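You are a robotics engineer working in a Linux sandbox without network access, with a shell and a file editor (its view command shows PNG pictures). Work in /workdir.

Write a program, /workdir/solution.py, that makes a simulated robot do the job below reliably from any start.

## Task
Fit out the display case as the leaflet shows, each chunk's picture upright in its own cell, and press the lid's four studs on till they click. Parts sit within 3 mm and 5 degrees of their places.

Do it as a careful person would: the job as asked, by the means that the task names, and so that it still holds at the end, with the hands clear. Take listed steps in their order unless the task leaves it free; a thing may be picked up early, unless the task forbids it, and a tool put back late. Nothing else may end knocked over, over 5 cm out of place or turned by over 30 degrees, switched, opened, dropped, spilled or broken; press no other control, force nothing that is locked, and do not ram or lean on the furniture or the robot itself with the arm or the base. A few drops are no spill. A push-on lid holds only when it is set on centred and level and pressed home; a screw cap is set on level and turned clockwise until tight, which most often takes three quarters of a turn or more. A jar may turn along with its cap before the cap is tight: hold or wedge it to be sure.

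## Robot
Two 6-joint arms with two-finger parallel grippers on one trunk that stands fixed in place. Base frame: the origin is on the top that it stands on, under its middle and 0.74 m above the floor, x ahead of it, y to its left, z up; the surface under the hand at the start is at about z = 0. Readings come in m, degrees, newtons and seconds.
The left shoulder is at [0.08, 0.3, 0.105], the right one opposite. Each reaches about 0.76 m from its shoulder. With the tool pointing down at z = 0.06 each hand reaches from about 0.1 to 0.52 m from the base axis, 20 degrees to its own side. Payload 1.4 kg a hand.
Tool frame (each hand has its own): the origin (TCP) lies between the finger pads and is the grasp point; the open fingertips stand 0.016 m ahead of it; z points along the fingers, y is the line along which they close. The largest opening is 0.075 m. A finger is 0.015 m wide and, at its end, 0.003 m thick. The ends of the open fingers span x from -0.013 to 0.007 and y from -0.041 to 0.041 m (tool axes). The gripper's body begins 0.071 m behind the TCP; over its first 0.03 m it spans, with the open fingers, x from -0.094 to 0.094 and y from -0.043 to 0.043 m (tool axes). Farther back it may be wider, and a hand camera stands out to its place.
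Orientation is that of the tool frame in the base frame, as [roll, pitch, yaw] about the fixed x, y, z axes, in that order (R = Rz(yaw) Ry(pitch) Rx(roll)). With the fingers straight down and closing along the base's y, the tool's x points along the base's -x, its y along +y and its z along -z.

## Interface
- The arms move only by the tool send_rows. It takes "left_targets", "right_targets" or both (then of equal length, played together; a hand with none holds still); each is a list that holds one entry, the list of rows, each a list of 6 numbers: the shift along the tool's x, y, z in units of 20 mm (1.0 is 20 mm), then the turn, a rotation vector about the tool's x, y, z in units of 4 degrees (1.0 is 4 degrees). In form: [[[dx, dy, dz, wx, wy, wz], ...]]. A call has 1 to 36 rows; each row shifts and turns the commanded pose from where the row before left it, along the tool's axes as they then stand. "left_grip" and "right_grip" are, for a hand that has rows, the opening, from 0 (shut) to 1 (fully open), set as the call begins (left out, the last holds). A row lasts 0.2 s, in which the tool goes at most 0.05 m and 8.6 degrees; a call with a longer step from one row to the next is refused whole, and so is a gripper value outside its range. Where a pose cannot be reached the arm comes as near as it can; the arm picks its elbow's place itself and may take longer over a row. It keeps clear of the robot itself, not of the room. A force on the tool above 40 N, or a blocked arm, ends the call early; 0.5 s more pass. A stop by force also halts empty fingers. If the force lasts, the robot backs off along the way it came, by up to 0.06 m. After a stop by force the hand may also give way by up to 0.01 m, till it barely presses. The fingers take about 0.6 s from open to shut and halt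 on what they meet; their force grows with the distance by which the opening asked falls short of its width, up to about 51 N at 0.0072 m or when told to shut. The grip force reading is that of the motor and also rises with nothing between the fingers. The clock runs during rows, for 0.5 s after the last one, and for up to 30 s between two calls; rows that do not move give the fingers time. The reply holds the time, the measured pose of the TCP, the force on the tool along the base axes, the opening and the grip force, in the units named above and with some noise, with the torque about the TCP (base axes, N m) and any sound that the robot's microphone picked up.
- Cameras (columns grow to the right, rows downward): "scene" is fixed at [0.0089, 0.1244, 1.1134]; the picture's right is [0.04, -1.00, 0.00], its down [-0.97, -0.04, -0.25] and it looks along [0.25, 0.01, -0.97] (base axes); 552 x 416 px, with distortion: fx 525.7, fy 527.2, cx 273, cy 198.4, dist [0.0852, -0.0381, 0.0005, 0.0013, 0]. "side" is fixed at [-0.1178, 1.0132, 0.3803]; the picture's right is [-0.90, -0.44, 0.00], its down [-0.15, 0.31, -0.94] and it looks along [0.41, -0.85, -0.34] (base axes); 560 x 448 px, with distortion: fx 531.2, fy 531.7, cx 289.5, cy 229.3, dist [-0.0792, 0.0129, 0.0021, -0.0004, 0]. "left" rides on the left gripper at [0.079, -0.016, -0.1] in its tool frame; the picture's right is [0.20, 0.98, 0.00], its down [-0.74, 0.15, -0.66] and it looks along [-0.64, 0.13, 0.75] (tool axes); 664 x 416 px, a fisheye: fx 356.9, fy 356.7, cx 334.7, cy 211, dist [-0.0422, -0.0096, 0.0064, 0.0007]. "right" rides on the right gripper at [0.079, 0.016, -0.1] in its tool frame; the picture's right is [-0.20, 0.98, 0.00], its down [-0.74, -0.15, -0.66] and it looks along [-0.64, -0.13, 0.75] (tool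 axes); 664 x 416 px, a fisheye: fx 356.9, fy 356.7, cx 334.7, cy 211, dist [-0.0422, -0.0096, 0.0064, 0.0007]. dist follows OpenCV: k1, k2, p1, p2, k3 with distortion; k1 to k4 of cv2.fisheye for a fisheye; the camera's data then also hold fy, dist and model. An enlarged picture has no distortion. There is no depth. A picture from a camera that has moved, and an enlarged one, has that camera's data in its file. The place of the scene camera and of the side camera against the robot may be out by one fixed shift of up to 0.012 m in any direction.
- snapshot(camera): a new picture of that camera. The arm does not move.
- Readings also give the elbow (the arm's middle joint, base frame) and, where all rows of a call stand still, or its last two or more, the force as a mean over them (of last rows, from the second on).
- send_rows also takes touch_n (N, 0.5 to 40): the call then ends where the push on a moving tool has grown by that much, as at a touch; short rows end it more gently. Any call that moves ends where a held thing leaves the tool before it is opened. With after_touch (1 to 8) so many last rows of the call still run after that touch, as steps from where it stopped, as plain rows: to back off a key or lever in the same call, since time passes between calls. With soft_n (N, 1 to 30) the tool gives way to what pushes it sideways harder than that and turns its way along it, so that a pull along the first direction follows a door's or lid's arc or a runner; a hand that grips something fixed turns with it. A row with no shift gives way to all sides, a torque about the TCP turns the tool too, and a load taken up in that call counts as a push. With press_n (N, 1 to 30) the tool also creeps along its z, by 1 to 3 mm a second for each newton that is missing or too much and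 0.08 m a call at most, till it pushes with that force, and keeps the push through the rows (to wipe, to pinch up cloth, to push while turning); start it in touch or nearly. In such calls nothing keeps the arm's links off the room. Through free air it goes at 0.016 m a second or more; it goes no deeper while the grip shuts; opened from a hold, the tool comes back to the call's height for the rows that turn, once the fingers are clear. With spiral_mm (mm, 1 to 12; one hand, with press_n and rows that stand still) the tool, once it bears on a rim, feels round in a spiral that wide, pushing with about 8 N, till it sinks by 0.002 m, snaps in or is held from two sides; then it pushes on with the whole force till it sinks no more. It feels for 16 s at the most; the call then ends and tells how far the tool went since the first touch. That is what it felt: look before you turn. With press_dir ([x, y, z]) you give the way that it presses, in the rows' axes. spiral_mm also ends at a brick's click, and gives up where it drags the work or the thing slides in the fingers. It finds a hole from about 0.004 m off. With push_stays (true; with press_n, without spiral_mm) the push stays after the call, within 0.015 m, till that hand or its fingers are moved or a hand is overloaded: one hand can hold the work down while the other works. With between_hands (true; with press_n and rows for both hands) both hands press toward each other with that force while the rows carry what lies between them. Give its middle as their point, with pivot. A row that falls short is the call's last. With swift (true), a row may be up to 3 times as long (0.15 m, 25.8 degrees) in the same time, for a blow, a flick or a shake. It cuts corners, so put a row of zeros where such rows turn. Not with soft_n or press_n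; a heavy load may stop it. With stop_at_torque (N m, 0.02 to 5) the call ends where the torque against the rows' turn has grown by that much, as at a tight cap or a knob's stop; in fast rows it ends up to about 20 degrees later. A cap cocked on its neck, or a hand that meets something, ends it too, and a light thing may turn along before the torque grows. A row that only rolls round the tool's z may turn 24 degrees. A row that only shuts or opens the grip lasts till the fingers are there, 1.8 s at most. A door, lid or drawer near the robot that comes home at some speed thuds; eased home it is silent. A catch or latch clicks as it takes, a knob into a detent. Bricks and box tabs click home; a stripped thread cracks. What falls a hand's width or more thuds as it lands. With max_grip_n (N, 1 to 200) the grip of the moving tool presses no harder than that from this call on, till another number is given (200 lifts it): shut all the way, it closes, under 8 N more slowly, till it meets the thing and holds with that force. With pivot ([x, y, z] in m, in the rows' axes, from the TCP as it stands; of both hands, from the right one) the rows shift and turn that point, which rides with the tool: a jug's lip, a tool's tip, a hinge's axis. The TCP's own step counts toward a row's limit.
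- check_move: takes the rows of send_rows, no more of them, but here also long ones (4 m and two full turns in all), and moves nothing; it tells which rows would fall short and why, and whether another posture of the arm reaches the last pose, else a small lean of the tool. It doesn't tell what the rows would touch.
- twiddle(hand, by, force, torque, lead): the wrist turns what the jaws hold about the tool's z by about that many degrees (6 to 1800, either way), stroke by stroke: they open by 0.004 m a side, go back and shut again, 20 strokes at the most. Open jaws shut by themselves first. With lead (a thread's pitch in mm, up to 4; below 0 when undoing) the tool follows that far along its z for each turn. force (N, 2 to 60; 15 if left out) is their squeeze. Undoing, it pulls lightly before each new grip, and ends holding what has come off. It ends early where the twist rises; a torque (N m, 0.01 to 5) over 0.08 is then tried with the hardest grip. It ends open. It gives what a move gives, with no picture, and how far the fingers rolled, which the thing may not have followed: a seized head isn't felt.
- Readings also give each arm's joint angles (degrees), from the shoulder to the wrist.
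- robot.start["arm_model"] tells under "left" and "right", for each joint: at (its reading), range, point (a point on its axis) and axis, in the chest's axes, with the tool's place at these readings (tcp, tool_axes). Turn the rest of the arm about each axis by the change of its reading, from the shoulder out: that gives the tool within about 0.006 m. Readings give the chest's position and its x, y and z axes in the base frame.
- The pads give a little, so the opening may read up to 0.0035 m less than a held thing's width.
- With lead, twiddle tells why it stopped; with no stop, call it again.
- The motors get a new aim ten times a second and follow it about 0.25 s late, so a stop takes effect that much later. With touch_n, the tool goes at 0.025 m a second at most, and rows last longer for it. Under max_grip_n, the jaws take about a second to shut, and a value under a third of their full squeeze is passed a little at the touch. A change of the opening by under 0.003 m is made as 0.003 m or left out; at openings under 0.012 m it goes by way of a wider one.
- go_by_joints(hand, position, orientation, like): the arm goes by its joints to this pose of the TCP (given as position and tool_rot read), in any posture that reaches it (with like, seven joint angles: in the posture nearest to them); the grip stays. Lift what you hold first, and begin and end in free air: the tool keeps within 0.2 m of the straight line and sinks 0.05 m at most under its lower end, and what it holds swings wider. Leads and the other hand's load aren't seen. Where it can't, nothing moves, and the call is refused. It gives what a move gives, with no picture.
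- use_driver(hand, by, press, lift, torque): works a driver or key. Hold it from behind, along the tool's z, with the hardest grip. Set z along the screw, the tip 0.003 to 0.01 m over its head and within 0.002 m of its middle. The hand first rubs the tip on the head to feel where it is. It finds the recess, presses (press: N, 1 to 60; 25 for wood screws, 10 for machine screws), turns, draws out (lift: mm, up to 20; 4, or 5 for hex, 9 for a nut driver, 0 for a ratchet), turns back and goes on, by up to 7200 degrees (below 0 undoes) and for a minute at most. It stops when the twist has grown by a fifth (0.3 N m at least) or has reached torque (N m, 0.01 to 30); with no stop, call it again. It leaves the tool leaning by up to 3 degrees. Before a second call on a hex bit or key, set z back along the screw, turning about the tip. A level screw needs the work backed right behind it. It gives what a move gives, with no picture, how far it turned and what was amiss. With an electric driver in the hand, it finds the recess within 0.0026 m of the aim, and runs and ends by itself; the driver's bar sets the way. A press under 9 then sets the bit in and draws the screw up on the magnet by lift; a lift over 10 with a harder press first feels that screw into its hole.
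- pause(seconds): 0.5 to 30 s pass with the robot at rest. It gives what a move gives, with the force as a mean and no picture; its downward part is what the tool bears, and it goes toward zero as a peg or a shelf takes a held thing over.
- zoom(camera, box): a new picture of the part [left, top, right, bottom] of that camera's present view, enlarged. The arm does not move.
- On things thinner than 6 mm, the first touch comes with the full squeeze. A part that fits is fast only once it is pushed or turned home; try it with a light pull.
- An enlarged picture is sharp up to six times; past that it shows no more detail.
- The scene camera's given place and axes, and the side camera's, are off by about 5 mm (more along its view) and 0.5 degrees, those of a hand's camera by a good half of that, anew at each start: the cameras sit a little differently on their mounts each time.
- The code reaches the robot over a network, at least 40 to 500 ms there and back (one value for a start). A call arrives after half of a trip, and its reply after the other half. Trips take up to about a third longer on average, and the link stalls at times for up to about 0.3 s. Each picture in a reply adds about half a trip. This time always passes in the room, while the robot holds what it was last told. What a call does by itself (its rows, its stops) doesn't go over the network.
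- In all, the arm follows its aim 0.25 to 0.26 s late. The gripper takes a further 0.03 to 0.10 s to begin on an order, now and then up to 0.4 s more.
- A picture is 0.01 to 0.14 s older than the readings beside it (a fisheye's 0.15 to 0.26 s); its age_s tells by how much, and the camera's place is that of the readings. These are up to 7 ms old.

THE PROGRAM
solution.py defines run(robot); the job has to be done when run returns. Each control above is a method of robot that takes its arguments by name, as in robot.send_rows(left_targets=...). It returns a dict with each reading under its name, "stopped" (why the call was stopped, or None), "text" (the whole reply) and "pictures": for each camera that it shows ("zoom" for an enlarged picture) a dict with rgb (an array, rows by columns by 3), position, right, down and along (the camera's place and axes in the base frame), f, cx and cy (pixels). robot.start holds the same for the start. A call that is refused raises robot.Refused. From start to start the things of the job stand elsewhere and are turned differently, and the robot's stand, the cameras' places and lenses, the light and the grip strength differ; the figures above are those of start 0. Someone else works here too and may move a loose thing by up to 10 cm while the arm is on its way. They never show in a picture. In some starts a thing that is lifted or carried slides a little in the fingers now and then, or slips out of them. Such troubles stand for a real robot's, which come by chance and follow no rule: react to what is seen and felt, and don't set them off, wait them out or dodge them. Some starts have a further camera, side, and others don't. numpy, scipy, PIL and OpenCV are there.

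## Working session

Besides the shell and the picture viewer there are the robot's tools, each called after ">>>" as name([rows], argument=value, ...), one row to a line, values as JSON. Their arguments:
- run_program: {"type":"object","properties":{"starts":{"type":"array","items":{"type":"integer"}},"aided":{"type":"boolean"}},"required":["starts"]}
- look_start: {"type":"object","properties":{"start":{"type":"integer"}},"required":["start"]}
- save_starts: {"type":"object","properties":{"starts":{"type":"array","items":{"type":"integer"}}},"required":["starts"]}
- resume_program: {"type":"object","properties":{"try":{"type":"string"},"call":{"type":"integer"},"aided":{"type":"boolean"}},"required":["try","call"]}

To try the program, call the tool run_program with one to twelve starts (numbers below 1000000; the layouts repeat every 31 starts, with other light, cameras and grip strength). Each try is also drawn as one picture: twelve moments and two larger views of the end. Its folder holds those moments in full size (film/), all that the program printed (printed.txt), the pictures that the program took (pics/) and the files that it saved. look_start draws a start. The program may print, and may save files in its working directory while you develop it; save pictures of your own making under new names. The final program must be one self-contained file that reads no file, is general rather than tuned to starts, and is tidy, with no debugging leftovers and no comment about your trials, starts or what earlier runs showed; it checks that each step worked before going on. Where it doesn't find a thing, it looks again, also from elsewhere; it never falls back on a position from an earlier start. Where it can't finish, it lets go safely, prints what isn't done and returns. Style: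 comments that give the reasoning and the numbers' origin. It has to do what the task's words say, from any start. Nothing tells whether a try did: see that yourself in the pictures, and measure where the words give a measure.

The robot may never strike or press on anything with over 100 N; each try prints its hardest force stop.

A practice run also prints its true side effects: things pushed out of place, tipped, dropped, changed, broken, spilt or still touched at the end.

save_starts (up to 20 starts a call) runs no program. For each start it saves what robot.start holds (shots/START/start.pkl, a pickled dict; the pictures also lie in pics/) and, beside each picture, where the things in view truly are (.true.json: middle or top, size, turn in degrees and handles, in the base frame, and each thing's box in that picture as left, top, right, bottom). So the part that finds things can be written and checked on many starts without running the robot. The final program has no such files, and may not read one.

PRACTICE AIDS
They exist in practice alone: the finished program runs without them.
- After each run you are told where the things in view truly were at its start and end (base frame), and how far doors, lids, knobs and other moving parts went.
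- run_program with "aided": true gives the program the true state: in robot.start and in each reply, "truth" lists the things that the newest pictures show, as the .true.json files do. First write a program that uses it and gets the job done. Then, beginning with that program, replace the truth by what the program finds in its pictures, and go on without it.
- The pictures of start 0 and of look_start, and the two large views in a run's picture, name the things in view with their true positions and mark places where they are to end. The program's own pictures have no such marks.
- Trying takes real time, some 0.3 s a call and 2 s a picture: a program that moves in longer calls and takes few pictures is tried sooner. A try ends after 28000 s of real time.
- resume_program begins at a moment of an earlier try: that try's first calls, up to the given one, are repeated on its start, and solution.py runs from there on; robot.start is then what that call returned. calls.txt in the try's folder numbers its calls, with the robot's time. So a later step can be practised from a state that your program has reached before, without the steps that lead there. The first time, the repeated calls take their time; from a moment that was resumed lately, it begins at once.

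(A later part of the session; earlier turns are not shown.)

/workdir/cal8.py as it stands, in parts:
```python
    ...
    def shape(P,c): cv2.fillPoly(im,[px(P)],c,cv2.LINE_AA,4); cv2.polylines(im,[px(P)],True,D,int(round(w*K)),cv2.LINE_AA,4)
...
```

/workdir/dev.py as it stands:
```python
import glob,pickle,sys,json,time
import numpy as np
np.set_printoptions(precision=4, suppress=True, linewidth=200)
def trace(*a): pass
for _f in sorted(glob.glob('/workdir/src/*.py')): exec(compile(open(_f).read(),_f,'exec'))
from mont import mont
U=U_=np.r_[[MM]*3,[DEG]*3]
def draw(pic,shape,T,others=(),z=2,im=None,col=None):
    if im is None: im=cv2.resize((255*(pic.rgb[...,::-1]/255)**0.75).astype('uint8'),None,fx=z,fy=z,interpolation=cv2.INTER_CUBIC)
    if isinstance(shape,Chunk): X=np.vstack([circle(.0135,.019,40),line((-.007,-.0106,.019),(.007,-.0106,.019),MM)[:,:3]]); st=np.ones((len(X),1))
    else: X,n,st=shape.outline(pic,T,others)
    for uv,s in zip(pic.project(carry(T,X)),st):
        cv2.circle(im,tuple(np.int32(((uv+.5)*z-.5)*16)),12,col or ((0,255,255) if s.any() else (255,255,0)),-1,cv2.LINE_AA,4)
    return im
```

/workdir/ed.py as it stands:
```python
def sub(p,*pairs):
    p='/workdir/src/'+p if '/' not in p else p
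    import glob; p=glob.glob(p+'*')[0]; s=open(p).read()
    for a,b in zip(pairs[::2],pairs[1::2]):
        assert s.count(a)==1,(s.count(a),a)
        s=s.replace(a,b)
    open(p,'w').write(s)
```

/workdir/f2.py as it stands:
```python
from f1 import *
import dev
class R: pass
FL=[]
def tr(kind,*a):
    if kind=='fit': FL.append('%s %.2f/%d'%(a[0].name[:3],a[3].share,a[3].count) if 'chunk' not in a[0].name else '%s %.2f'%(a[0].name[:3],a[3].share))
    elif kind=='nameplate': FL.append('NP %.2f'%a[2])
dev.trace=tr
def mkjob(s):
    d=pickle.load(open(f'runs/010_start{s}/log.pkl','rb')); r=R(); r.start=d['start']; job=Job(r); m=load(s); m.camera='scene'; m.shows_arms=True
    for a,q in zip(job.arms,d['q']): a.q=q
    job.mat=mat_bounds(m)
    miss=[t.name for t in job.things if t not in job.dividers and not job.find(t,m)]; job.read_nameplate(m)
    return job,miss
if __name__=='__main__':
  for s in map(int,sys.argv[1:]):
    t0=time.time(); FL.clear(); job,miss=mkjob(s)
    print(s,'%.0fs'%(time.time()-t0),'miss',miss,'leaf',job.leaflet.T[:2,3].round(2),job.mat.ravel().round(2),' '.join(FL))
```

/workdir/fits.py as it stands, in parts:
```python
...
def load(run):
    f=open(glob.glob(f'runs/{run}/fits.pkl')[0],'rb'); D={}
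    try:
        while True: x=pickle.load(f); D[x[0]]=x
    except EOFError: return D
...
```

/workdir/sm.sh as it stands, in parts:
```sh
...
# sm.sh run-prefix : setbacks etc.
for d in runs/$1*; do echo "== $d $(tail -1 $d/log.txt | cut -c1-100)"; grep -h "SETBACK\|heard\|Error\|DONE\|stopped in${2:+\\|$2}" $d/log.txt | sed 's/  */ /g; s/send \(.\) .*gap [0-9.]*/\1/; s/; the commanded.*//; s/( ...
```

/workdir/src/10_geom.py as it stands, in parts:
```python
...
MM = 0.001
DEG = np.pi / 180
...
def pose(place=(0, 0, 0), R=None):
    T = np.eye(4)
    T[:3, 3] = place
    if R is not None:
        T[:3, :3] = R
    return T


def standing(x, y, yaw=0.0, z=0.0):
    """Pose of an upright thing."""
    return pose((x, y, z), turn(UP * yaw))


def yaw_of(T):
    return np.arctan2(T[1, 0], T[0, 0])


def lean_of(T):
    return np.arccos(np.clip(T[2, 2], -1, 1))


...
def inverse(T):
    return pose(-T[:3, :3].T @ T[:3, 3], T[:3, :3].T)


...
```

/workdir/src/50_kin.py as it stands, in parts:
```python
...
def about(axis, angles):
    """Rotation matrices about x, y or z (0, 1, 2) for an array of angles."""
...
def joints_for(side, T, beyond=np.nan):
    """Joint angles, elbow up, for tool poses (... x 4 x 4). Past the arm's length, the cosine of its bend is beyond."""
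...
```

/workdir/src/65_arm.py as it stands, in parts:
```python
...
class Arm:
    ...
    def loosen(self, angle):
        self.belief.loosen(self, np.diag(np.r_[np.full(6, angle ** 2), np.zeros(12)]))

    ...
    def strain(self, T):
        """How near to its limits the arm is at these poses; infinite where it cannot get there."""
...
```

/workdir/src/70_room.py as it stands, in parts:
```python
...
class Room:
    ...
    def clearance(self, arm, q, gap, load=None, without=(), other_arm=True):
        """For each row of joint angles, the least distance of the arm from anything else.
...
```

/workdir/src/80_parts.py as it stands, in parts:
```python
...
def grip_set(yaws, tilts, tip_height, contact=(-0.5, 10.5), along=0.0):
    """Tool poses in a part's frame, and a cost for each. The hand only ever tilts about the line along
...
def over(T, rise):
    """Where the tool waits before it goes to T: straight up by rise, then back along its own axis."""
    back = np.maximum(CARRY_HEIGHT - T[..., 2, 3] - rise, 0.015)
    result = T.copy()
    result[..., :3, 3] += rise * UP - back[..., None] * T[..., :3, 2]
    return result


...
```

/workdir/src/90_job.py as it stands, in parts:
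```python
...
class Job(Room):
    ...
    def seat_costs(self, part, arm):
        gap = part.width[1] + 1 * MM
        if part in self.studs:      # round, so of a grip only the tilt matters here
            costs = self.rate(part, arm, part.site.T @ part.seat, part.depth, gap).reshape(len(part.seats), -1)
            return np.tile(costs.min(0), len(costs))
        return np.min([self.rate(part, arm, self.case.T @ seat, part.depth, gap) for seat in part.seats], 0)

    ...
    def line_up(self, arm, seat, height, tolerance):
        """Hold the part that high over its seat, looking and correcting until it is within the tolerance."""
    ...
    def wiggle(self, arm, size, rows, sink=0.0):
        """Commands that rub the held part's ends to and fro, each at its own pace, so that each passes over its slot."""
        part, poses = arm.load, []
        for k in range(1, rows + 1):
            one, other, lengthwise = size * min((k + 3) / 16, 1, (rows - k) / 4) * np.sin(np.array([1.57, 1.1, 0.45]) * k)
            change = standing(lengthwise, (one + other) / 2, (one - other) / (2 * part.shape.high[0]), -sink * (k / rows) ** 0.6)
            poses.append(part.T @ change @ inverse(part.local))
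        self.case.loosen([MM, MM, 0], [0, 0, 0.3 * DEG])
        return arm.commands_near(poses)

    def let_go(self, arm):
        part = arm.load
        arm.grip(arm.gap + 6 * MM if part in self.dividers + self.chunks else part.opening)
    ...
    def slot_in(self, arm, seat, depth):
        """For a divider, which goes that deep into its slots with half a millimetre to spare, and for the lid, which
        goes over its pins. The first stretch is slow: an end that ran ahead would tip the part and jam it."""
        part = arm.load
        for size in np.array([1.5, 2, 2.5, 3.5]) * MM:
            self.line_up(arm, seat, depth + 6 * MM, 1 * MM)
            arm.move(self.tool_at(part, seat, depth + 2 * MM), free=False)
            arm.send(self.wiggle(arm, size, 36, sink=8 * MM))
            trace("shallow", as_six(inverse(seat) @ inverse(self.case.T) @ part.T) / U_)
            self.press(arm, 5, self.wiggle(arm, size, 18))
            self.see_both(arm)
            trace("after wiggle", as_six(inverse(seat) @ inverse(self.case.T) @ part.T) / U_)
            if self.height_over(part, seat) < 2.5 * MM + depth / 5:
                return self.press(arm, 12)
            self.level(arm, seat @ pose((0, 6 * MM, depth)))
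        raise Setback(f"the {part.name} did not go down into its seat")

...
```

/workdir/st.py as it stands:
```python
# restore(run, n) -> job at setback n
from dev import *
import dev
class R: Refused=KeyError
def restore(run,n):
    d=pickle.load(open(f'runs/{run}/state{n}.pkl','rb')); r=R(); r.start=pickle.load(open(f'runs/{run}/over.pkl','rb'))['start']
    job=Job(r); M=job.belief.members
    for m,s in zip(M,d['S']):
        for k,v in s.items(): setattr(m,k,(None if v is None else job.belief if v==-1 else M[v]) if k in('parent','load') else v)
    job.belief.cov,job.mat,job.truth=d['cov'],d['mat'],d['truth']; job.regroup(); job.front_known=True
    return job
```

```bash
cd /workdir && python - <<'E'
from ed import sub
sub('90','''        """Commands that rub the held part's ends to and fro, each at its own pace, so that each passes over its slot."""
        part, poses = arm.load, []
        for k in range(1, rows + 1):
            one, other, lengthwise = size * min((k + 3) / 16, 1, (rows - k) / 4) * np.sin(np.array([1.57, 1.1, 0.45]) * k)
            change = standing(lengthwise, (one + other) / 2, (one - other) / (2 * part.shape.high[0]), -sink * (k / rows) ** 0.6)
            poses.append(part.T @ change @ inverse(part.local))
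        self.case.loosen([MM, MM, 0], [0, 0, 0.3 * DEG])
''','''        """Commands that rub the held part's ends to and fro, each at its own pace, so that each passes over its slot.
        As it sinks it sways lengthwise with the trailing end dipped: that end finds its slot first and then, pushed
        to the slot's back, sets the other end right. The joints' friction swallows up to 2 mm of each stroke."""
        part, poses, half = arm.load, [], arm.load.shape.high[0]
        for k in range(1, rows + 1):
            one, other, sway = size * min((k + 3) / 12, 1, (rows - k) / 6) * np.sin(np.array([1.57, 1.1, 0.19]) * k)
            sway *= 1.6 if sink else 0.5
            change = standing(sway, (one + other) / 2, (one - other) / (2 * half), -sink * (k / rows) ** 0.4)
            poses.append(part.T @ change @ pose(R=about(1, -0.6 * sway / half)) @ inverse(part.local))
        self.case.loosen([1.5 * MM, 1.5 * MM, 0], [0, 0, 0.4 * DEG])
''','''np.array([1.5, 2, 2.5, 3.5]) * MM:
            self.line_up(arm, seat, depth + 6 * MM, 1 * MM)''','''np.array([2.5, 2.5, 3, 4]) * MM:
            self.line_up(arm, seat, depth + 6 * MM, 1.2 * MM)''','self.wiggle(arm, size, 36, sink=8 * MM)','self.wiggle(arm, size, 66, sink=9 * MM)','self.wiggle(arm, size, 18))','self.wiggle(arm, 0.7 * size, 18))')
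E
export OMP_NUM_THREADS=1; cat > t1.py <<'E'
from st import *
job=restore('022_start12',1); part=job.dividers[3]; arm=job.arms[0]
print(part.T[:3,3],yaw_of(part.T)/DEG, job.case.T[:3,3])
for along in (27,45,55):
    G,c=grip_set([(0,0),(180,0)],range(-40,61,10),14,along=along)
    T=part.T@G
    for P in T,over(T,0.02):
        s=arm.strain(P); q=joints_for('left',P); r=job.clearance(arm,np.nan_to_num(q),0.02,without=[part],other_arm=False)
        print(along,'strain',s.round(1)); print('  room',(r/MM).round(0))
print((joints_for('left',T)/DEG).round(0))
job=restore('022_start18',10); 
E
python t1.py; grep "SETBACK" runs/022_start18/log.txt | cut -c1-120 | tail -14; grep "plan stud 4" runs/022_start18/log.txt | head -3;  grep "SETBACK" runs/022_start12/log.txt | cut -c1-120 | head -3
```

```text
[0.1198 0.3996 0.0046] -94.7531314812907 [ 0.355   0.1935 -0.0001]
27 strain [0.2 0.  inf inf inf inf inf inf inf inf inf 0.  0.  0.  0.  0.  0.  0.  0.  0.1 inf inf]
  room [-40. -36. -36. -36. -24.  -9.   7.   7.   7.   7.  -5.   2.   7.   3.  -5.  -7. -16. -21. -33. -43. -47. -44.]
27 strain [inf inf 0.6 inf inf inf inf inf inf inf inf 7.7 0.6 0.3 0.1 0.  0.  0.1 inf inf inf inf]
  room [-55. -51. -35. -16.   2.  16.  25.  35.  48.  46.  41.  25.  26.  22.  20.   6.  -4. -12. -22. -30. -38. -39.]
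45 strain [0.3 1.7 inf inf inf inf inf inf inf inf inf 0.  0.  0.  0.  0.  0.  0.  0.  inf inf inf]
  room [-39. -30. -28. -19.  -6.   6.   6.   7.   7.   7.  -5.  -1.   7.   3.  -6. -11. -25. -38. -48. -56. -47. -57.]
45 strain [inf 0.7 inf inf inf inf inf inf inf inf inf 3.6 0.6 0.3 0.2 0.1 0.2 1.3 inf inf inf inf]
  room [-58. -51. -30. -16.   2.  17.  40.  49.  61.  59.  41.  20.  21.  18.  11.  -4. -10. -19. -25. -31. -37. -35.]
55 strain [0.5 inf inf inf inf inf inf inf inf inf inf 0.  0.  0.  0.  0.  0.  0.  0.1 inf inf inf]
  room [-39. -22. -19.  -9.   4.   7.   7.   7.   7.   6.  -5.  -6.   5.   3.  -8. -21. -35. -46. -55. -56. -54. -60.]
55 strain [5.1 0.1 inf inf inf inf inf inf inf inf inf 2.4 0.6 0.4 0.3 0.3 0.5 inf inf inf inf inf]
  room [-55. -47. -30. -11.   5.  27.  40.  53.  48.  59.  41.  18.  18.  15.   2.  -8. -17. -24. -28. -29. -36. -32.]
[[   8.  -61.  171.   60.  -39.  107.]
 [  28.  -62.  166.   59.  -25.  126.]
 [  43.  -54.  161.   58.  -13.  140.]
 [  54.  -44.  155.   60.   -5.  149.]
 [  61.  -32.  148.   64.   -0.  156.]
 [  66.  -21.  141.   69.    3.  161.]
 [  69.  -10.  134.   75.    5.  165.]
 [  71.    0.  128.   81.    7.  168.]
 [  73.   10.  121.   88.    8.  171.]
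 [  74.   20.  115.   95.    8.  173.]
 [  75.   30.  109.  101.    9.  175.]
 [  71.   10.  137.   71.    9.  -11.]
 [  69.   -1.  141.   69.    8.  -14.]
 [  66.  -13.  144.   68.    6.  -18.]
 [  63.  -26.  148.   67.    4.  -22.]
 [  56.  -38.  151.   67.   -0.  -29.]
 [  45.  -50.  153.   69.   -6.  -39.]
 [  26.  -58.  154.   74.  -17.  -58.]
 [  -6.  -56.  155.   82.  -30.  -91.]
 [ -36.  -43.  156.   91.  -34. -128.]
 [ -53.  -27.  157.   92.  -31. -150.]
 [ -63.  -11.  157.   90.  -27. -163.]]
1180 415 SETBACK#6 no grip on the blue chunk served @ install place fetch
1413 483 SETBACK#7 no grip on the blue chunk served @ install place fetch
1561 525 SETBACK#8 no grip on the blue chunk served @ install place fetch
1659 552 SETBACK#9 no grip on the blue chunk served @ install place fetch
2339 835 SETBACK#10 no hand can bring the stud 4 to its seat @ install place fetch plan
2340 835 SETBACK#11 no hand can bring the stud 4 to its seat @ install place fetch plan
2340 835 SETBACK#12 no hand can bring the stud 4 to its seat @ install place fetch plan
2340 835 SETBACK#13 no hand can bring the stud 4 to its seat @ install place fetch plan
2340 835 SETBACK#14 no hand can bring the stud 4 to its seat @ install place fetch plan
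2340 835 SETBACK#15 no hand can bring the stud 4 to its seat @ install place fetch plan
2341 835 SETBACK#16 no hand can bring the stud 4 to its seat @ install place fetch plan
2341 835 SETBACK#17 no hand can bring the stud 4 to its seat @ install place fetch plan
2341 835 SETBACK#18 no hand can bring the stud 4 to its seat @ install place fetch plan
2341 835 SETBACK#19 no hand can bring the stud 4 to its seat @ install place fetch plan
2339 835 plan stud 4 at [ 0.65  0.5  -0.  ] cost inf direct inf left tilt 30 None
2340 835 plan stud 4 at [ 0.65  0.5  -0.  ] cost inf direct inf left tilt 30 None
2340 835 plan stud 4 at [ 0.65  0.5  -0.  ] cost inf direct inf left tilt 30 None
 492 113 SETBACK#1 no hand can bring the short divider 3 to its seat @ install place fetch plan
 492 113 SETBACK#2 no hand can bring the short divider 3 to its seat @ install place fetch plan
 492 113 SETBACK#3 no hand can bring the short divider 3 to its seat @ install place fetch plan
```

```bash
cd /workdir && cat fake.py; echo ------; cat f3.py; ls *.pkl v/*.pkl 2>/dev/null; export OMP_NUM_THREADS=1; cat > t1.py <<'E'
from st import *
job=restore('022_start18',10); part=job.studs[3]; arm=job.arms[0]
print(part.T[:3,3], job.leaflet.T[:3,3],job.mat, arm.error[0]/DEG)
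T=part.T@part.grips; s=arm.strain(T); k=np.isfinite(s)
print(k.sum(), (180-np.array([lean_of(g) for g in part.grips[k]])/DEG).round(0), s[k].round(1), arm.strain(over(T,.004))[k].round(1))
print((job.clearance(arm,joints_for('left',T[k]),0.032,without=[part],other_arm=False)/MM).round(0))
print([job.seat_costs(part,a).min() for a in job.arms])
E
python t1.py
```

```text
# offline dry run: perfect robot, perception stubbed
from f2 import *
class Fake:
    def __init__(s,job):
        s.job=job; s.T={a.side:tool_pose(a.side,a.q) for a in job.arms}; s.gap={a.side:.075 for a in job.arms}; s.rows=0; s.calls=0
    def reply(s):
        r={'stopped':None,'text':''}
        for side,T in s.T.items():
            R=T[:3,:3]; r[side+'_position']=T[:3,3]; r[side+'_tool_rot']=np.degrees([np.arctan2(R[2,1],R[2,2]),-np.arcsin(R[2,0]),np.arctan2(R[1,0],R[0,0])]); r[side+'_finger_gap']=s.gap[side]; r[side+'_contact_force']=[0,0,0]
        return r
    def send_rows(s,**k):
        for side in s.T:
            if side+'_targets' in k:
                for row in k[side+'_targets'][0]:
                    v=np.array(row)*Arm.ROW; assert length(v[:3])<.05 and length(v[3:])<8.6*DEG,v
                    s.T[side]=s.T[side]@nudge(v); s.rows+=1
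                if side+'_grip' in k:
                    g=k[side+'_grip']*.075
                    if g==0:
                        p=min(s.job.parts,key=lambda p:length(p.T[:3,3]-s.T[side][:3,3])+(not p.known)); g=np.mean(p.width)
                    s.gap[side]=g
        s.calls+=1
        return s.reply()
def fakejob(job):
    fk=Fake(job); job.robot=fk
    for a in job.arms: a.robot=fk; a.take(fk.reply()); a.command=a.reading
    job.picture=lambda *a,**k:None; job.close_up=job.picture; job.measure=lambda *a,**k:True
    return fk
if __name__=='__main__':
  for s in map(int,sys.argv[1:]):
    job,miss=mkjob(s); fk=fakejob(job); print('start',s,miss)
    dev.trace=lambda k,*a: print('  ',*a) if k=='plan' else None
    for part in job.parts:
        if part in job.dividers: part.known=True; job.restock_rack()
        if not part.known: continue
        t0=time.time()
        try:
            arm=job.fetch(part); seat=job.bring(arm); arm.move(job.tool_at(part,seat)); job.let_go(arm,seat)
        except Setback as e:
            print('  SETBACK',e); part.reset(job.case,part.seat,np.eye(6)*1e-8)
            for a in job.arms: a.load=None
        print('     %.1fs rows %d'%(time.time()-t0,fk.rows))
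------
from f1 import *
import dev,os
class R: pass
FL=[]
def tr(kind,*a):
    if kind=='fit': FL.append('%s %.2f'%(a[0].name[:3],a[4].share))
    elif kind=='nameplate': FL.append('NP %.2f'%a[2])
def mkjob(s):
    dev.trace=tr
    f=sorted(glob.glob(f'runs/*_start{s}/over.pkl')); r=R()
    if f:
        d=pickle.load(open(f[-1],'rb')); m=Picture.__new__(Picture); m.__dict__=d['mos']; m.rgb=m.rgb.astype('float32')
    else:
        d=pickle.load(open(f'runs/010_start{s}/log.pkl','rb')); m=load(s); m.camera='scene'; m.shows_arms=False
    r.start=d['start']; job=Job(r)
    for a,q in zip(job.arms,d['q']): a.q=q
    job.mat=mat_bounds(m); job.m=m
    miss=[t.name for t in job.things if t not in job.dividers and not job.find(t,m)]; job.read_nameplate(m)
    return job,miss
def one(s):
    t0=time.time(); FL.clear(); job,miss=mkjob(s); T=truth(s%31) if s<31 else job.robot.start['truth']
    E=np.array([(t.T[:2,3]-x['centre'][:2])/MM for t in job.chunks+[job.case,job.lid] if t.known for x in T if x['name'].split()[0 if 'chunk' in t.name else -1]==t.name.split()[0]])
    return f'{s} {time.time()-t0:.0f}s miss {miss} err {E.mean(0).round()} +-{np.abs(E-E.mean(0)).max():.0f} '+' '.join(f for f in FL if float(f.split()[1])<2)
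if __name__=='__main__':
    from multiprocessing import Pool
    cv2.setNumThreads(1)
    for l in Pool(2).imap(one,map(int,sys.argv[1:])): print(l)
reg.pkl
v/chunks.pkl
v/k2.pkl
v/mos0.pkl
v/mos12.pkl
v/mos16.pkl
v/mos19.pkl
v/mos2.pkl
v/mos20.pkl
v/mos22.pkl
v/mos24.pkl
v/mos25.pkl
v/mos29.pkl
v/mos4.pkl
v/mos6.pkl
v/obs.pkl
[ 0.6462  0.5018 -0.    ] [0.5253 0.2589 0.    ] [[-0.06  -0.426]
 [ 0.728  0.786]] [-0.4068 -0.0431  0.1563  0.7286  0.0385 -1.1652]
26 [40. 45. 50. 55. 35. 40. 45. 50. 55. 35. 40. 45. 50. 55. 40. 45. 50. 55. 45. 50. 55. 50. 55. 45. 50. 55.] [0.7 0.  0.  0.  3.  0.1 0.  0.  0.  3.2 0.2 0.  0.  0.  1.3 0.  0.  0.  1.7 0.1 0.  3.1 0.9 0.6 0.  0. ] [0.  0.  0.  0.  0.3 0.  0.  0.  0.  0.5 0.  0.  0.  0.  0.  0.  0.  0.  0.2 0.  0.  1.8 0.1 0.  0.  0. ]
[-30. -30. -30. -29. -39. -40. -42. -43. -44. -46. -48. -51. -54. -56. -53. -57. -60. -64. -59. -63. -67. -20. -15. -29. -26. -23.]
[np.float64(0.0), np.float64(inf)]
```

```bash
cd /workdir && grep -n "^LEAFLET" -B3 -A4 src/40_models.py; grep -n "def clearance" -A10 src/30_shapes.py; python - <<E
import cv2,numpy as np,glob
ims=[cv2.imread(f'shots/18/pics/000_scene.png'),cv2.imread(f'shots/18/pics/000_side.png'),cv2.imread(sorted(glob.glob('runs/022_start18/film/*'))[-1])]
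ims=[cv2.resize(i,(552,416)) for i in ims]
cv2.imwrite('v/a.png',np.hstack(ims))
E
```

```text
230-LONG_DIVIDER, SHORT_DIVIDER = divider_shape(-137.5, *SLOT_SIDES, 137.5), divider_shape(-63.5, 63.5)
231-STUD, PIN = Turned([(8, 0), (8, 13), (5, 16)]), Turned([(2.5, 0), (2.5, 10), (1.7, 11.5)])
232-# The leaflet is a tent 0.42 m wide whose 0.3 m face leans back at 59 degrees; origin mid-foot, facing -x.
233:LEAFLET = Shape([(np.array([[x, y, z] for y in (-0.21, 0.21) for x, z in ((0, 0), (0.155, 0.257), (0.2, 0))]), PAPER)],
234-                [line((0, -0.21, 0), (0, 0.21, 0))] + [line((0, y, 0), (0.062, y, 0.103)) for y in (-0.21, 0.21)],
235-                berth=6 * MM)
236-
237-
61:    def clearance(self, T, points):
62-        """A lower bound of each point's distance from the shape at pose T."""
63-        local = carry(inverse(T), points)
64-        distance = np.maximum(self.low - local, local - self.high).max(-1)
65-        near = distance < 0.07
66-        distance[near] = (self.faces[..., :3] @ local[near].T + self.faces[..., 3:]).max(1).min(0)
67-        return distance
68-
69-    def edges_seen_from(self, eye):
70-        return self.edges
71-
```

View /workdir/v/a.png

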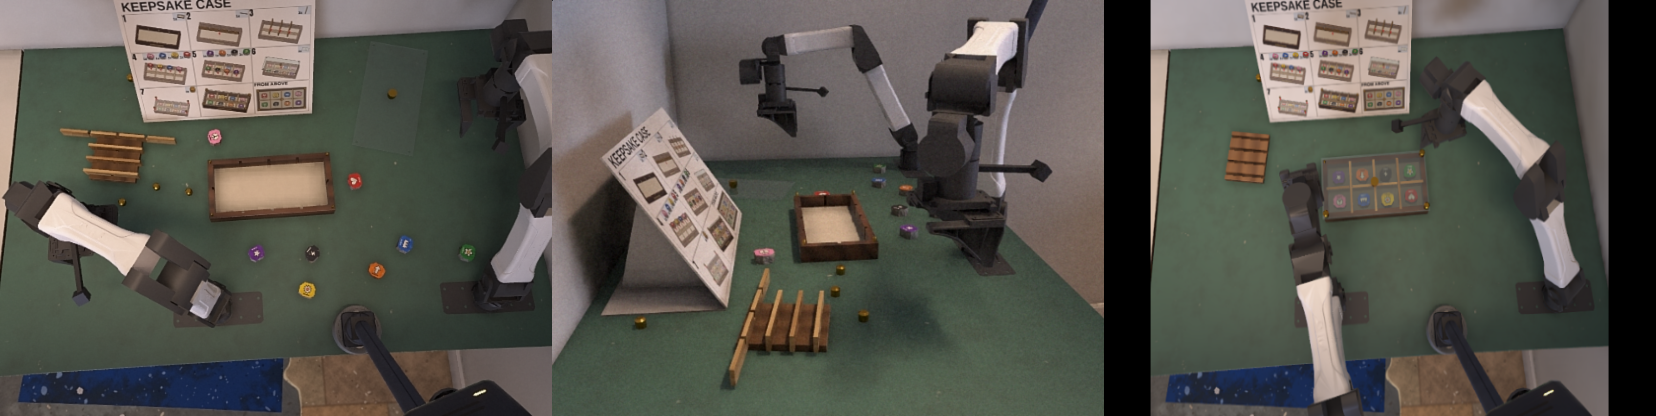

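```bash
cd /workdir && for s in 14 19 20 16 6; do echo == $s; grep "SETBACK" runs/022_start$s/log.txt | sed 's/  */ /g' | cut -c1-130 | awk '{k=$0; sub(/^ *[0-9]+ [0-9]+ (SETBACK#[0-9]+)?/,"",k); if(k!=p)print; p=k}' | head -9; done; grep -B7 -m1 "SETBACK.*green chunk is not" runs/022_start19/log.txt | sed 's/ sd .*//' | cut -c1-150;  grep -B7 -m1 "SETBACK.*green chunk is not" runs/022_start14/log.txt | sed 's/ sd .*//' | cut -c1-150; grep -B6 -m1 "SETBACK.*held up" runs/022_start16/log.txt | sed 's/ sd .*//' | cut -c1-250
```

```text
== 14
 733 183 SETBACK#1 the yellow chunk was not where it had been @ install place fetch take sight_part sight
1065 327 SETBACK#2 no grip on the green chunk served @ install place fetch
1271 407 SETBACK#4 the green chunk is not in the hand as it was @ install place set_in line_up see_both see_load
1304 419 SETBACK#5 the green chunk is not in the hand as it was @ install place set_in see_both see_load
1409 455 SETBACK#7 the green chunk is not in the hand as it was @ install place set_in line_up see_both see_load
1474 478 SETBACK#8 the green chunk is not in the hand as it was @ install place set_in see_both see_load
2233 720 SETBACK#10 no clear way for the left arm @ install place fetch take travel route
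== 19
 956 194 SETBACK#1 no grip on the red chunk served @ install place fetch
1254 339 SETBACK#4 the yellow chunk was not where it had been @ install place fetch take sight_part sight
1543 456 SETBACK#5 no grip on the green chunk served @ install place fetch
2016 579 SETBACK#8 the green chunk is not in the hand as it was @ install place set_in line_up see_both see_load
== 20
 249 31 SETBACK#1 the long divider cannot be fitted as it is held @ install place bring
 469 112 SETBACK#3 the short divider 2 cannot be fitted as it is held @ install place bring
1060 366 SETBACK#5 the stud 1 was not where it had been @ install place fetch take sight_part sight
1071 373 SETBACK#6 the left arm was held up @ install place fetch take move follow
1261 442 SETBACK#7 out of reach @ install place fetch take move straight
1261 442 SETBACK#8 out of reach @ back_off move straight
== 16
 668 187 SETBACK#1 the right arm was held up @ install place fetch take move follow
== 6
 643 161 SETBACK#1 no clear way for the right arm @ install place fetch put_down travel route
 643 161 SETBACK#2 the yellow chunk cannot be fitted as it is held @ install place bring
 675 174 SETBACK#3 no clear way for the right arm @ install place fetch put_down travel route
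 675 174 SETBACK#4 the yellow chunk cannot be fitted as it is held @ install place bring
 708 187 SETBACK#5 no clear way for the right arm @ install place fetch put_down travel route
 708 187 SETBACK#6 the yellow chunk cannot be fitted as it is held @ install place bring
 740 200 SETBACK#7 no clear way for the right arm @ install place fetch put_down travel route
 740 200 SETBACK#8 the yellow chunk cannot be fitted as it is held @ install place bring
 772 213 SETBACK#9 no clear way for the right arm @ install place fetch put_down travel route
2009 577   fit#245 green chunk right 1 share 0.46 n 1505 d [-0.02 -1.28 -0.28 -0.47 -0.27  0.04]
2009 577 in hand green chunk [   4.66   -0.4    20.17 -104.95 -104.74   37.55]
2009 577 line up [-4.63  0.58  3.99 -0.41  0.51 -0.4 ] 4.744591355305292
2015 578   send r 14 {} [374.9 206.5  43.9] F [-0.4, -0.6, 0.3] gap 0.0331 
2016 579   fit#246 case right 1 share 0.73 n 343 d [ 1.1  -0.58  0.29 -0.04 -0.1   0.17]
2016 579   fit#247 green chunk right 1 share 0.00 n 0 d [0. 0. 0. 0. 0. 0.]
2016 579   fit#248 green chunk right 1 share 0.00 n 0 d [0. 0. 0. 0. 0. 0.]
2016 579 SETBACK#8 the green chunk is not in the hand as it was @ install place set_in line_up see_both see_load
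1262 404   fit#194 green chunk right 1 share 0.69 n 2285 d [-0.    0.01 -0.03 -0.22  0.06  0.09]
1262 404 in hand green chunk [   2.     -0.5    21.65 -107.72 -107.36   33.37]
1265 405   send r 6 {} [369.5 160.8  41. ] F [-0.76, -1.11, -0.05] gap 0.033  hardest press of base, trunk or arm so far: 46 N stops so far: 3, the ha
1269 406   send r 14 {} [368.9 159.7  35.5] F [0.3, -0.3, 0.4] gap 0.033  hardest press of base, trunk or arm so far: 46 N stops so far: 3, the hardes
1271 407   fit#195 case right 1 share 0.85 n 348 d [ 0.61  0.62  0.62  0.09 -0.13  0.1 ]
1271 407   fit#196 green chunk right 1 share 0.00 n 0 d [0. 0. 0. 0. 0. 0.]
1271 407   fit#197 green chunk right 1 share 0.00 n 0 d [0. 0. 0. 0. 0. 0.]
1271 407 SETBACK#4 the green chunk is not in the hand as it was @ install place set_in line_up see_both see_load
 664 184   fit#126 yellow chunk right 1 share 0.79 n 2285 d [-0.19  0.64  0.41 -0.28  0.21  0.38]
 664 184 LEFT yellow chunk [ 0.2 -0.2 -0.3 -0.5 -0.1  0.5] max 0.4 TRUE [ 0.5  0.6 10.5] yaw 0 tilt 0
 664 184 plan blue chunk at [ 0.17 -0.27  0.  ] cost 1.91 direct 1.91 right tilt 0 None
 667 185   send r 10 {'right_grip': 0.69} [ 172.5 -278.7  110. ] F [0.33, 0.8, 0.61] gap 0.0521 
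 668 186   fit#127 blue chunk right 1 share 0.96 n 2285 d [-1.84 -1.34 -1.91 -0.22  0.33 -0.38]
 668 187   send r 8 {} [ 171.6 -281.1   64.4] F [0.0, 0.4, 0.7] gap 0.0521  right hand out of reach, approached as far as the arm can: row 4 (row 4: the arm would meet the robot's body; short by 0.005 m and 0.0 degrees)
 668 187 SETBACK#1 the right arm was held up @ install place fetch take move follow
```

```bash
cd /workdir && cat src/40_models.py
```

```text
# ---------------------------------------------------------------- the things of the job
# Sizes are measured from enlarged pictures. Each thing's origin lies under its middle.
# The case's x runs along its length, and its nameplate faces -y.

RIM, FLOOR, PIN_TOP = 35.5 * MM, 7.5 * MM, 47 * MM
PINS = rectangle(139.5 * MM, 65.5 * MM, RIM)
CELL_PITCH, ROW_PITCH = 68 * MM, 62 * MM
SLOT_SIDES = (-71.4, -64.6, -3.4, 3.4, 64.6, 71.4)      # mm; the same for the case's slots and the long divider's notches
DIVIDER_HEIGHT, CHUNK_HEIGHT, LID_THICKNESS = 28 * MM, 19 * MM, 3 * MM
RACK_SEATS = [pose((0, -32 * MM * k, 4.5 * MM)) for k in range(4)]      # the long divider's first


def box(x, y, z):
    """Corners of a block given in millimetres."""
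    return block(x, y, z) * MM


def circle(radius, z, n=24):
    angles = np.arange(n) * 2 * np.pi / n
    return np.c_[radius * np.cos(angles), radius * np.sin(angles), np.full(n, z)]


def with_dividers(pieces, edges, dividers):
    """One shape of these pieces and edges and of the dividers, as (shape, seat) pairs, that stand in them."""
    return Shape(pieces + [(carry(seat, shape.corners), PINE) for shape, seat in dividers],
                 edges + [np.c_[carry(seat, shape.edges[:, :3]), shape.edges[:, 3:] @ seat[:3, :3].T] for shape, seat in dividers])


def case_shape(dividers):
    ends = (-133, *SLOT_SIDES, 133)
    pieces = [(box(x, (59 * s, 64 * s), (0, 35.5)), WALNUT) for x in zip(ends[::2], ends[1::2]) for s in (-1, 1)]
    pieces += [(box((-146, 146), (64 * s, 72 * s), (0, 35.5)), WALNUT) for s in (-1, 1)]
    pieces += [(box((133 * s, 146 * s), (-72, 72), (0, 35.5)), WALNUT) for s in (-1, 1)]
    pieces += [(box((-133, 133), (-64, 64), (0, 7.5)), FELT)]
    pieces += [(box((-1.1, 1.1), (-1.1, 1.1), (0, 11)) + pin, HIDING) for pin in PINS]
    outlines = [(0.146, 0.072, RIM), (0.146, 0.072, 0), (0.1331, 0.0591, RIM), (0.1331, 0.0591, FLOOR)]
    edges = [loop(rectangle(*sizes)) for sizes in outlines]
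    # A hand that holds the long divider sees neither end of the case, so the slots must tell where along it it is.
    for x, s in itertools.product(SLOT_SIDES, (-1, 1)):
        edges += [line(*box((x,), (59 * s, 64 * s), (35.5,)), 1.5 * MM), line(*box((x,), (59 * s,), (15, 35.5)), 5 * MM)]
    shape = with_dividers(pieces, edges, dividers)
    shape.materials[:8][shape.faces[:8, :, 0] != 0] = SLOT
    return shape


def divider_shape(*ends):
    """A slat whose top edge runs between these pairs of ends (mm), with notches from one pair to the next."""
    foot = rectangle(ends[-1] * MM, 3 * MM, 0)
    tops = [(rectangle((b - a) / 2, 3, 0) + [(a + b) / 2, 0, 0]) * MM + DIVIDER_HEIGHT * UP for a, b in zip(ends[::2], ends[1::2])]
    edges = [line(corner, corner + DIVIDER_HEIGHT * UP, 2 * MM) for corner in foot]
    edges += [line(corners[k - 1], corners[k], 3 * MM if k % 2 else 1.2 * MM) for corners in [foot] + tops for k in range(4)]
    pieces = [np.vstack([top, top * [1, 1, 0]]) for top in tops] + [np.vstack([foot, foot + DIVIDER_HEIGHT / 2 * UP])]
    return Shape([(points, PINE) for points in pieces], edges)


def rack_shape(dividers):
    foot = rectangle(0.055, 0.062, 0) - [0, 0.048, 0]
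    top = foot + UP * 0.012
    return with_dividers([(np.vstack([foot, top]), BEECH)], [loop(foot), loop(top)], dividers)


class Turned(Shape):
    """A brass part that is round about its z, from (radius, height) pairs in millimetres."""

    def __init__(self, profile):
        rings = [circle(r * MM, z * MM) for r, z in profile]
        super().__init__([(np.vstack(rings), BRASS)], [loop(corners)[::2] for corners in rings[1:]], berth=3 * MM)

    def outline(self, picture, T, others):
        uv = picture.project(carry(T, self.corners))
        around = cv2.convexHull(uv.astype(np.float32), returnPoints=False).ravel()
        edges = loop(self.corners[around], 1.5 * MM)
        X, at, normal = edge_pixels(picture, T, edges)
        normal *= np.sign(((at - uv.mean(0)) * normal).sum(1, keepdims=True))
        distance, behind, _ = cast(others, picture.rays(at + 1.5 * normal))
        keep = picture.inside(at) & (distance > np.linalg.norm(X, axis=1) - 3 * MM) & (behind != HIDING)
        keep &= ~behind_sheet(others, X)
        found = edges[keep, :3], normal[keep], 0.7 * (TINTS[behind[keep]] - TINTS[BRASS])      # its rim mirrors what is around
        # In a close-up, the rings where its slope changes show well inside that outline.
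        X, at, normal = edge_pixels(picture, T, self.edges)
        keep = np.array([cv2.pointPolygonTest(np.float32(uv[around]), point, True) > 14 for point in at.tolist()])
        keep &= picture.inside(at) & (cast([(self, T)] + list(others), unit(X))[0] > np.linalg.norm(X, axis=1) - 0.5 * MM)
        return tuple(map(np.vstack, zip(found, (self.edges[keep, :3], normal[keep], 0 * X[keep]))))


class Lid(Shape):
    """The clear sheet with its knob. The sheet hides nothing; it makes what lies behind it paler and bluer."""

    HAZE = np.array([0.06, 0.15, 0.10])

    def __init__(self):
        self.knob = Turned([(8, 3), (10.8, 11), (10.8, 23)])
        super().__init__([(box((-149, 149), (-75, 75), (0, 3)), MAT), (box((-9, 9), (-9, 9), (3, 23)), BRASS)],
                         [loop(rectangle(0.149, 0.075, LID_THICKNESS))])

    def cast(self, T, rays):
        return self.knob.cast(T, rays)

    def outline(self, picture, T, others):
        edges, outward = self.edges.copy(), np.cross(self.edges[:, 3:], UP)
        edges[((inverse(T)[:3, 3] - edges[:, :3]) * outward).sum(1) > 0, 2] = 0     # near sides end at their foot
        X, uv, normal = edge_pixels(picture, T, edges)
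        out = picture.project(carry(T, edges[:, :3] + MM * outward)) - uv
        normal *= -np.sign((out * normal).sum(1, keepdims=True))
        distance, behind, _ = cast([(self, T)] + list(others), unit(X))
        keep = picture.inside(uv) & (distance > np.linalg.norm(X, axis=1)) & (behind == MAT)
        for side in -4, 4:
            keep &= cast(others, picture.rays(uv + side * normal))[1] == MAT
        sheet = edges[keep, :3], normal[keep], np.tile(self.HAZE, (keep.sum(), 1))
        return tuple(map(np.vstack, zip(sheet, self.knob.outline(picture, T, others))))


def ring(n, radii):
    angles, r = np.arange(n) * 2 * np.pi / n, np.resize(radii, n)
    return np.c_[r * np.sin(angles), 1.8 + r * np.cos(angles)]


def mirrored(half):
    return np.vstack([half, np.array(half)[::-1] * [-1, 1]])


# Each chunk's paint and the outline of its symbol (mm; +y is up in its picture), in the
# leaflet's order: back row from left to right, then front row, as seen from the nameplate.
CHUNKS = {
    "red": ((185, 45, 35), mirrored([(0, 6.2), (1.3, 9.1), (5, 10.3), (8.4, 8.8), (9.9, 5.4), (8.3, 1.6),
                                     (1.7, -4.4), (0, -7)])),
    "yellow": ((205, 160, 28), ring(22, [9.4, 6])),
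    "blue": ((40, 72, 140), mirrored([(0, 8.1), (2.5, 1.2), (3.9, 1.2), (6.3, 8.7), (8.4, 2.2), (9.7, 0.4),
                                      (9.6, -4.5)])),
    "pink": ((225, 125, 145), ring(32, [8.6])),
    "green": ((42, 103, 42), ring(50, [9.7, 9.4, 8.8, 7.7, 6.4, 5, 6.4, 7.7, 8.8, 9.4])),
    "black": ((52, 43, 42), [(3.9, 11), (-6.5, 0.4), (-0.6, 0.2), (-3.5, -7.5), (6.8, 3.8), (1.1, 4)]),
    "orange": ((190, 90, 22), mirrored([(0, 11.4), (8, 2.4), (3.2, 2.6), (3.5, -7.3)])),
    "purple": ((100, 45, 118), ring(10, [9.7, 4.4])),
}


class Chunk(Shape):
    """A lump of stone. Its outline is irregular, so it is known by the picture on its flat top."""

    HALF, FINE = 15, 10         # the drawing reaches 15 mm each way, with 10 pixels to the millimetre
    smear = 0.1

    def __init__(self, colour):
        super().__init__([(np.vstack([circle(MM, z, 12) * [18, 16, 1] for z in (0, CHUNK_HEIGHT)]), HIDING)],
                         berth=3 * MM)
        self.colour, (paint, symbol) = colour, CHUNKS[colour]
        white, dark, n = (210, 185, 165), (42, 34, 30), 2 * self.HALF * self.FINE
        image = np.full((n, n, 3), paint, np.uint8)

        def draw(points, fill, pen):
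            corners = [np.int32((np.array(points) * self.FINE + n / 2 - 0.5) * 16)]
            cv2.fillPoly(image, corners, fill, cv2.LINE_AA, 4)
            if pen:
                cv2.polylines(image, corners, True, dark, pen, cv2.LINE_AA, 4)

        draw(symbol, white, 8)
        if colour in ("yellow", "green"):
            draw(ring(24, 3.2), CHUNKS["orange" if colour == "yellow" else "yellow"][0], 8)
        if colour == "pink":
            for end in ring(8, 8.6)[[0, 3, 4, 5]]:
                draw([end, (0, 1.8)], dark, 11)
        draw(rectangle(7, 0.7, 0)[:, :2] - [0, 10.6], dark if colour in ("yellow", "pink", "orange") else white, 0)
        self.image = image.astype(np.float32)

    def drawing(self, xy, blur):
        """The picture's log colours at points of the top, as a camera sees them that blurs by so much."""
        image = np.log(cv2.GaussianBlur(self.image, (0, 0), blur / MM * self.FINE) + 10)
        at = ((xy[..., :2] / MM + self.HALF) * self.FINE - 0.5).astype(np.float32)
        return cv2.remap(image, at.reshape(len(at), -1, 2), None, cv2.INTER_LINEAR,
                         borderMode=cv2.BORDER_REPLICATE).reshape(xy.shape[:-1] + (3,))

    def blur_in(self, picture, T):
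        return 0.35 * MM + 0.9 * length(T[:3, 3]) / picture.focal[0]

    def search(self, picture, T, reach, turns):
        """The pose in the plane of T, within reach of it and at one of these turns, that matches best."""
        pitch, half = 0.7 * MM, 17
        view = level_grid(half + int(reach / pitch) + 1, pitch, CHUNK_HEIGHT)
        seen = unshaded(np.log(picture.sample(picture.project(carry(T, view))) + 10))
        drawn = self.drawing(level_grid(half, pitch, 0) @ about(2, turns)[:, None], self.blur_in(picture, T))
        scores = np.array([cv2.matchTemplate(seen, unshaded(one), cv2.TM_CCOEFF_NORMED) for one in drawn])
        k, row, column = np.unravel_index(scores.argmax(), scores.shape)
        return T @ standing(*view[row + half, column + half, :2], turns[k]), scores.max()

    def fit(self, picture, guess, cov, others):
        """Gauss-Newton on the colours of the top, allowing for the light's colour and for soft shadows."""
        prior = np.linalg.inv(cov)
        X = level_grid(26, 0.5 * MM, CHUNK_HEIGHT).reshape(-1, 3)
        X = X[np.hypot(X[:, 0], X[:, 1]) < 13.5 * MM]
        sd = np.sqrt(np.diag(cov))
        steps = min(int(3 * sd[5] / (6 * DEG)) + 1, 30)
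        T, _ = self.search(picture, guess, min(3 * length(sd[:3]), 0.05), np.arange(-steps, steps + 1) * 6 * DEG)
        there = carry(T, X)
        shows = picture.inside(picture.project(there))
        shows &= cast(others(T), unit(there))[0] > np.linalg.norm(there, axis=1)
        pixels = len(np.unique(picture.project(there[shows]).round(), axis=0))
        if shows.mean() < 0.45 or pixels < 150:     # with less, too many things look alike
            return Fit(guess, cov)
        X = X[shows]
        drawn = self.drawing(X, self.blur_in(picture, T))
        shade = np.linalg.qr(np.array([X[:, 0] ** i * X[:, 1] ** j for i in range(4) for j in range(4 - i)]).T)[0]
        colours, image = np.linalg.qr(np.c_[shade, drawn])[0], np.log(picture.rgb + 10)
        for _ in range(10):
            seen = picture.sample(picture.project(carry(T, X)), image)
            slope = np.stack([picture.sample(picture.project(carry(T, X + e)), image) -
                              picture.sample(picture.project(carry(T, X - e)), image) for e in 0.2 * MM * np.eye(3)], 2)
            J = np.concatenate([slope, np.cross(X[:, None], slope)], 2).reshape(len(X), 18) / (0.4 * MM)
            J = (J - colours @ (colours.T @ J)).reshape(-1, 6)
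            miss = (seen - colours @ (colours.T @ seen)).ravel()
            # Chips in the paint count little; about 60 neighbouring values share one error.
            Jw = J / (60 * (miss.var() + 0.3 * miss ** 2) + 1e-6)[:, None]
            information = Jw.T @ J
            T = T @ nudge(-np.linalg.solve(information + prior, Jw.T @ miss + prior @ as_six(inverse(guess) @ T)))
        alike = np.dot(*(unit((v - shade @ (shade.T @ v)).ravel()) for v in (seen, drawn)))
        return Fit(T, np.linalg.inv(information + prior), information,
                   (information + prior) @ as_six(inverse(guess) @ T), max(alike, 0) ** 2, len(X))


def unshaded(image):
    return image - cv2.GaussianBlur(image.mean(2), (0, 0), 4, borderType=cv2.BORDER_REPLICATE)[..., None]


def level_grid(half, pitch, z):
    steps = np.arange(-half, half + 1) * pitch
    return np.stack(np.broadcast_arrays(steps[None], steps[:, None], z), -1)


LID = Lid()
LONG_DIVIDER, SHORT_DIVIDER = divider_shape(-137.5, *SLOT_SIDES, 137.5), divider_shape(-63.5, 63.5)
STUD, PIN = Turned([(8, 0), (8, 13), (5, 16)]), Turned([(2.5, 0), (2.5, 10), (1.7, 11.5)])
# The leaflet is a tent 0.42 m wide whose 0.3 m face leans back at 59 degrees; origin mid-foot, facing -x.
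LEAFLET = Shape([(np.array([[x, y, z] for y in (-0.21, 0.21) for x, z in ((0, 0), (0.155, 0.257), (0.2, 0))]), PAPER)],
                [line((0, -0.21, 0), (0, 0.21, 0))] + [line((0, y, 0), (0.062, y, 0.103)) for y in (-0.21, 0.21)],
                berth=6 * MM)
```

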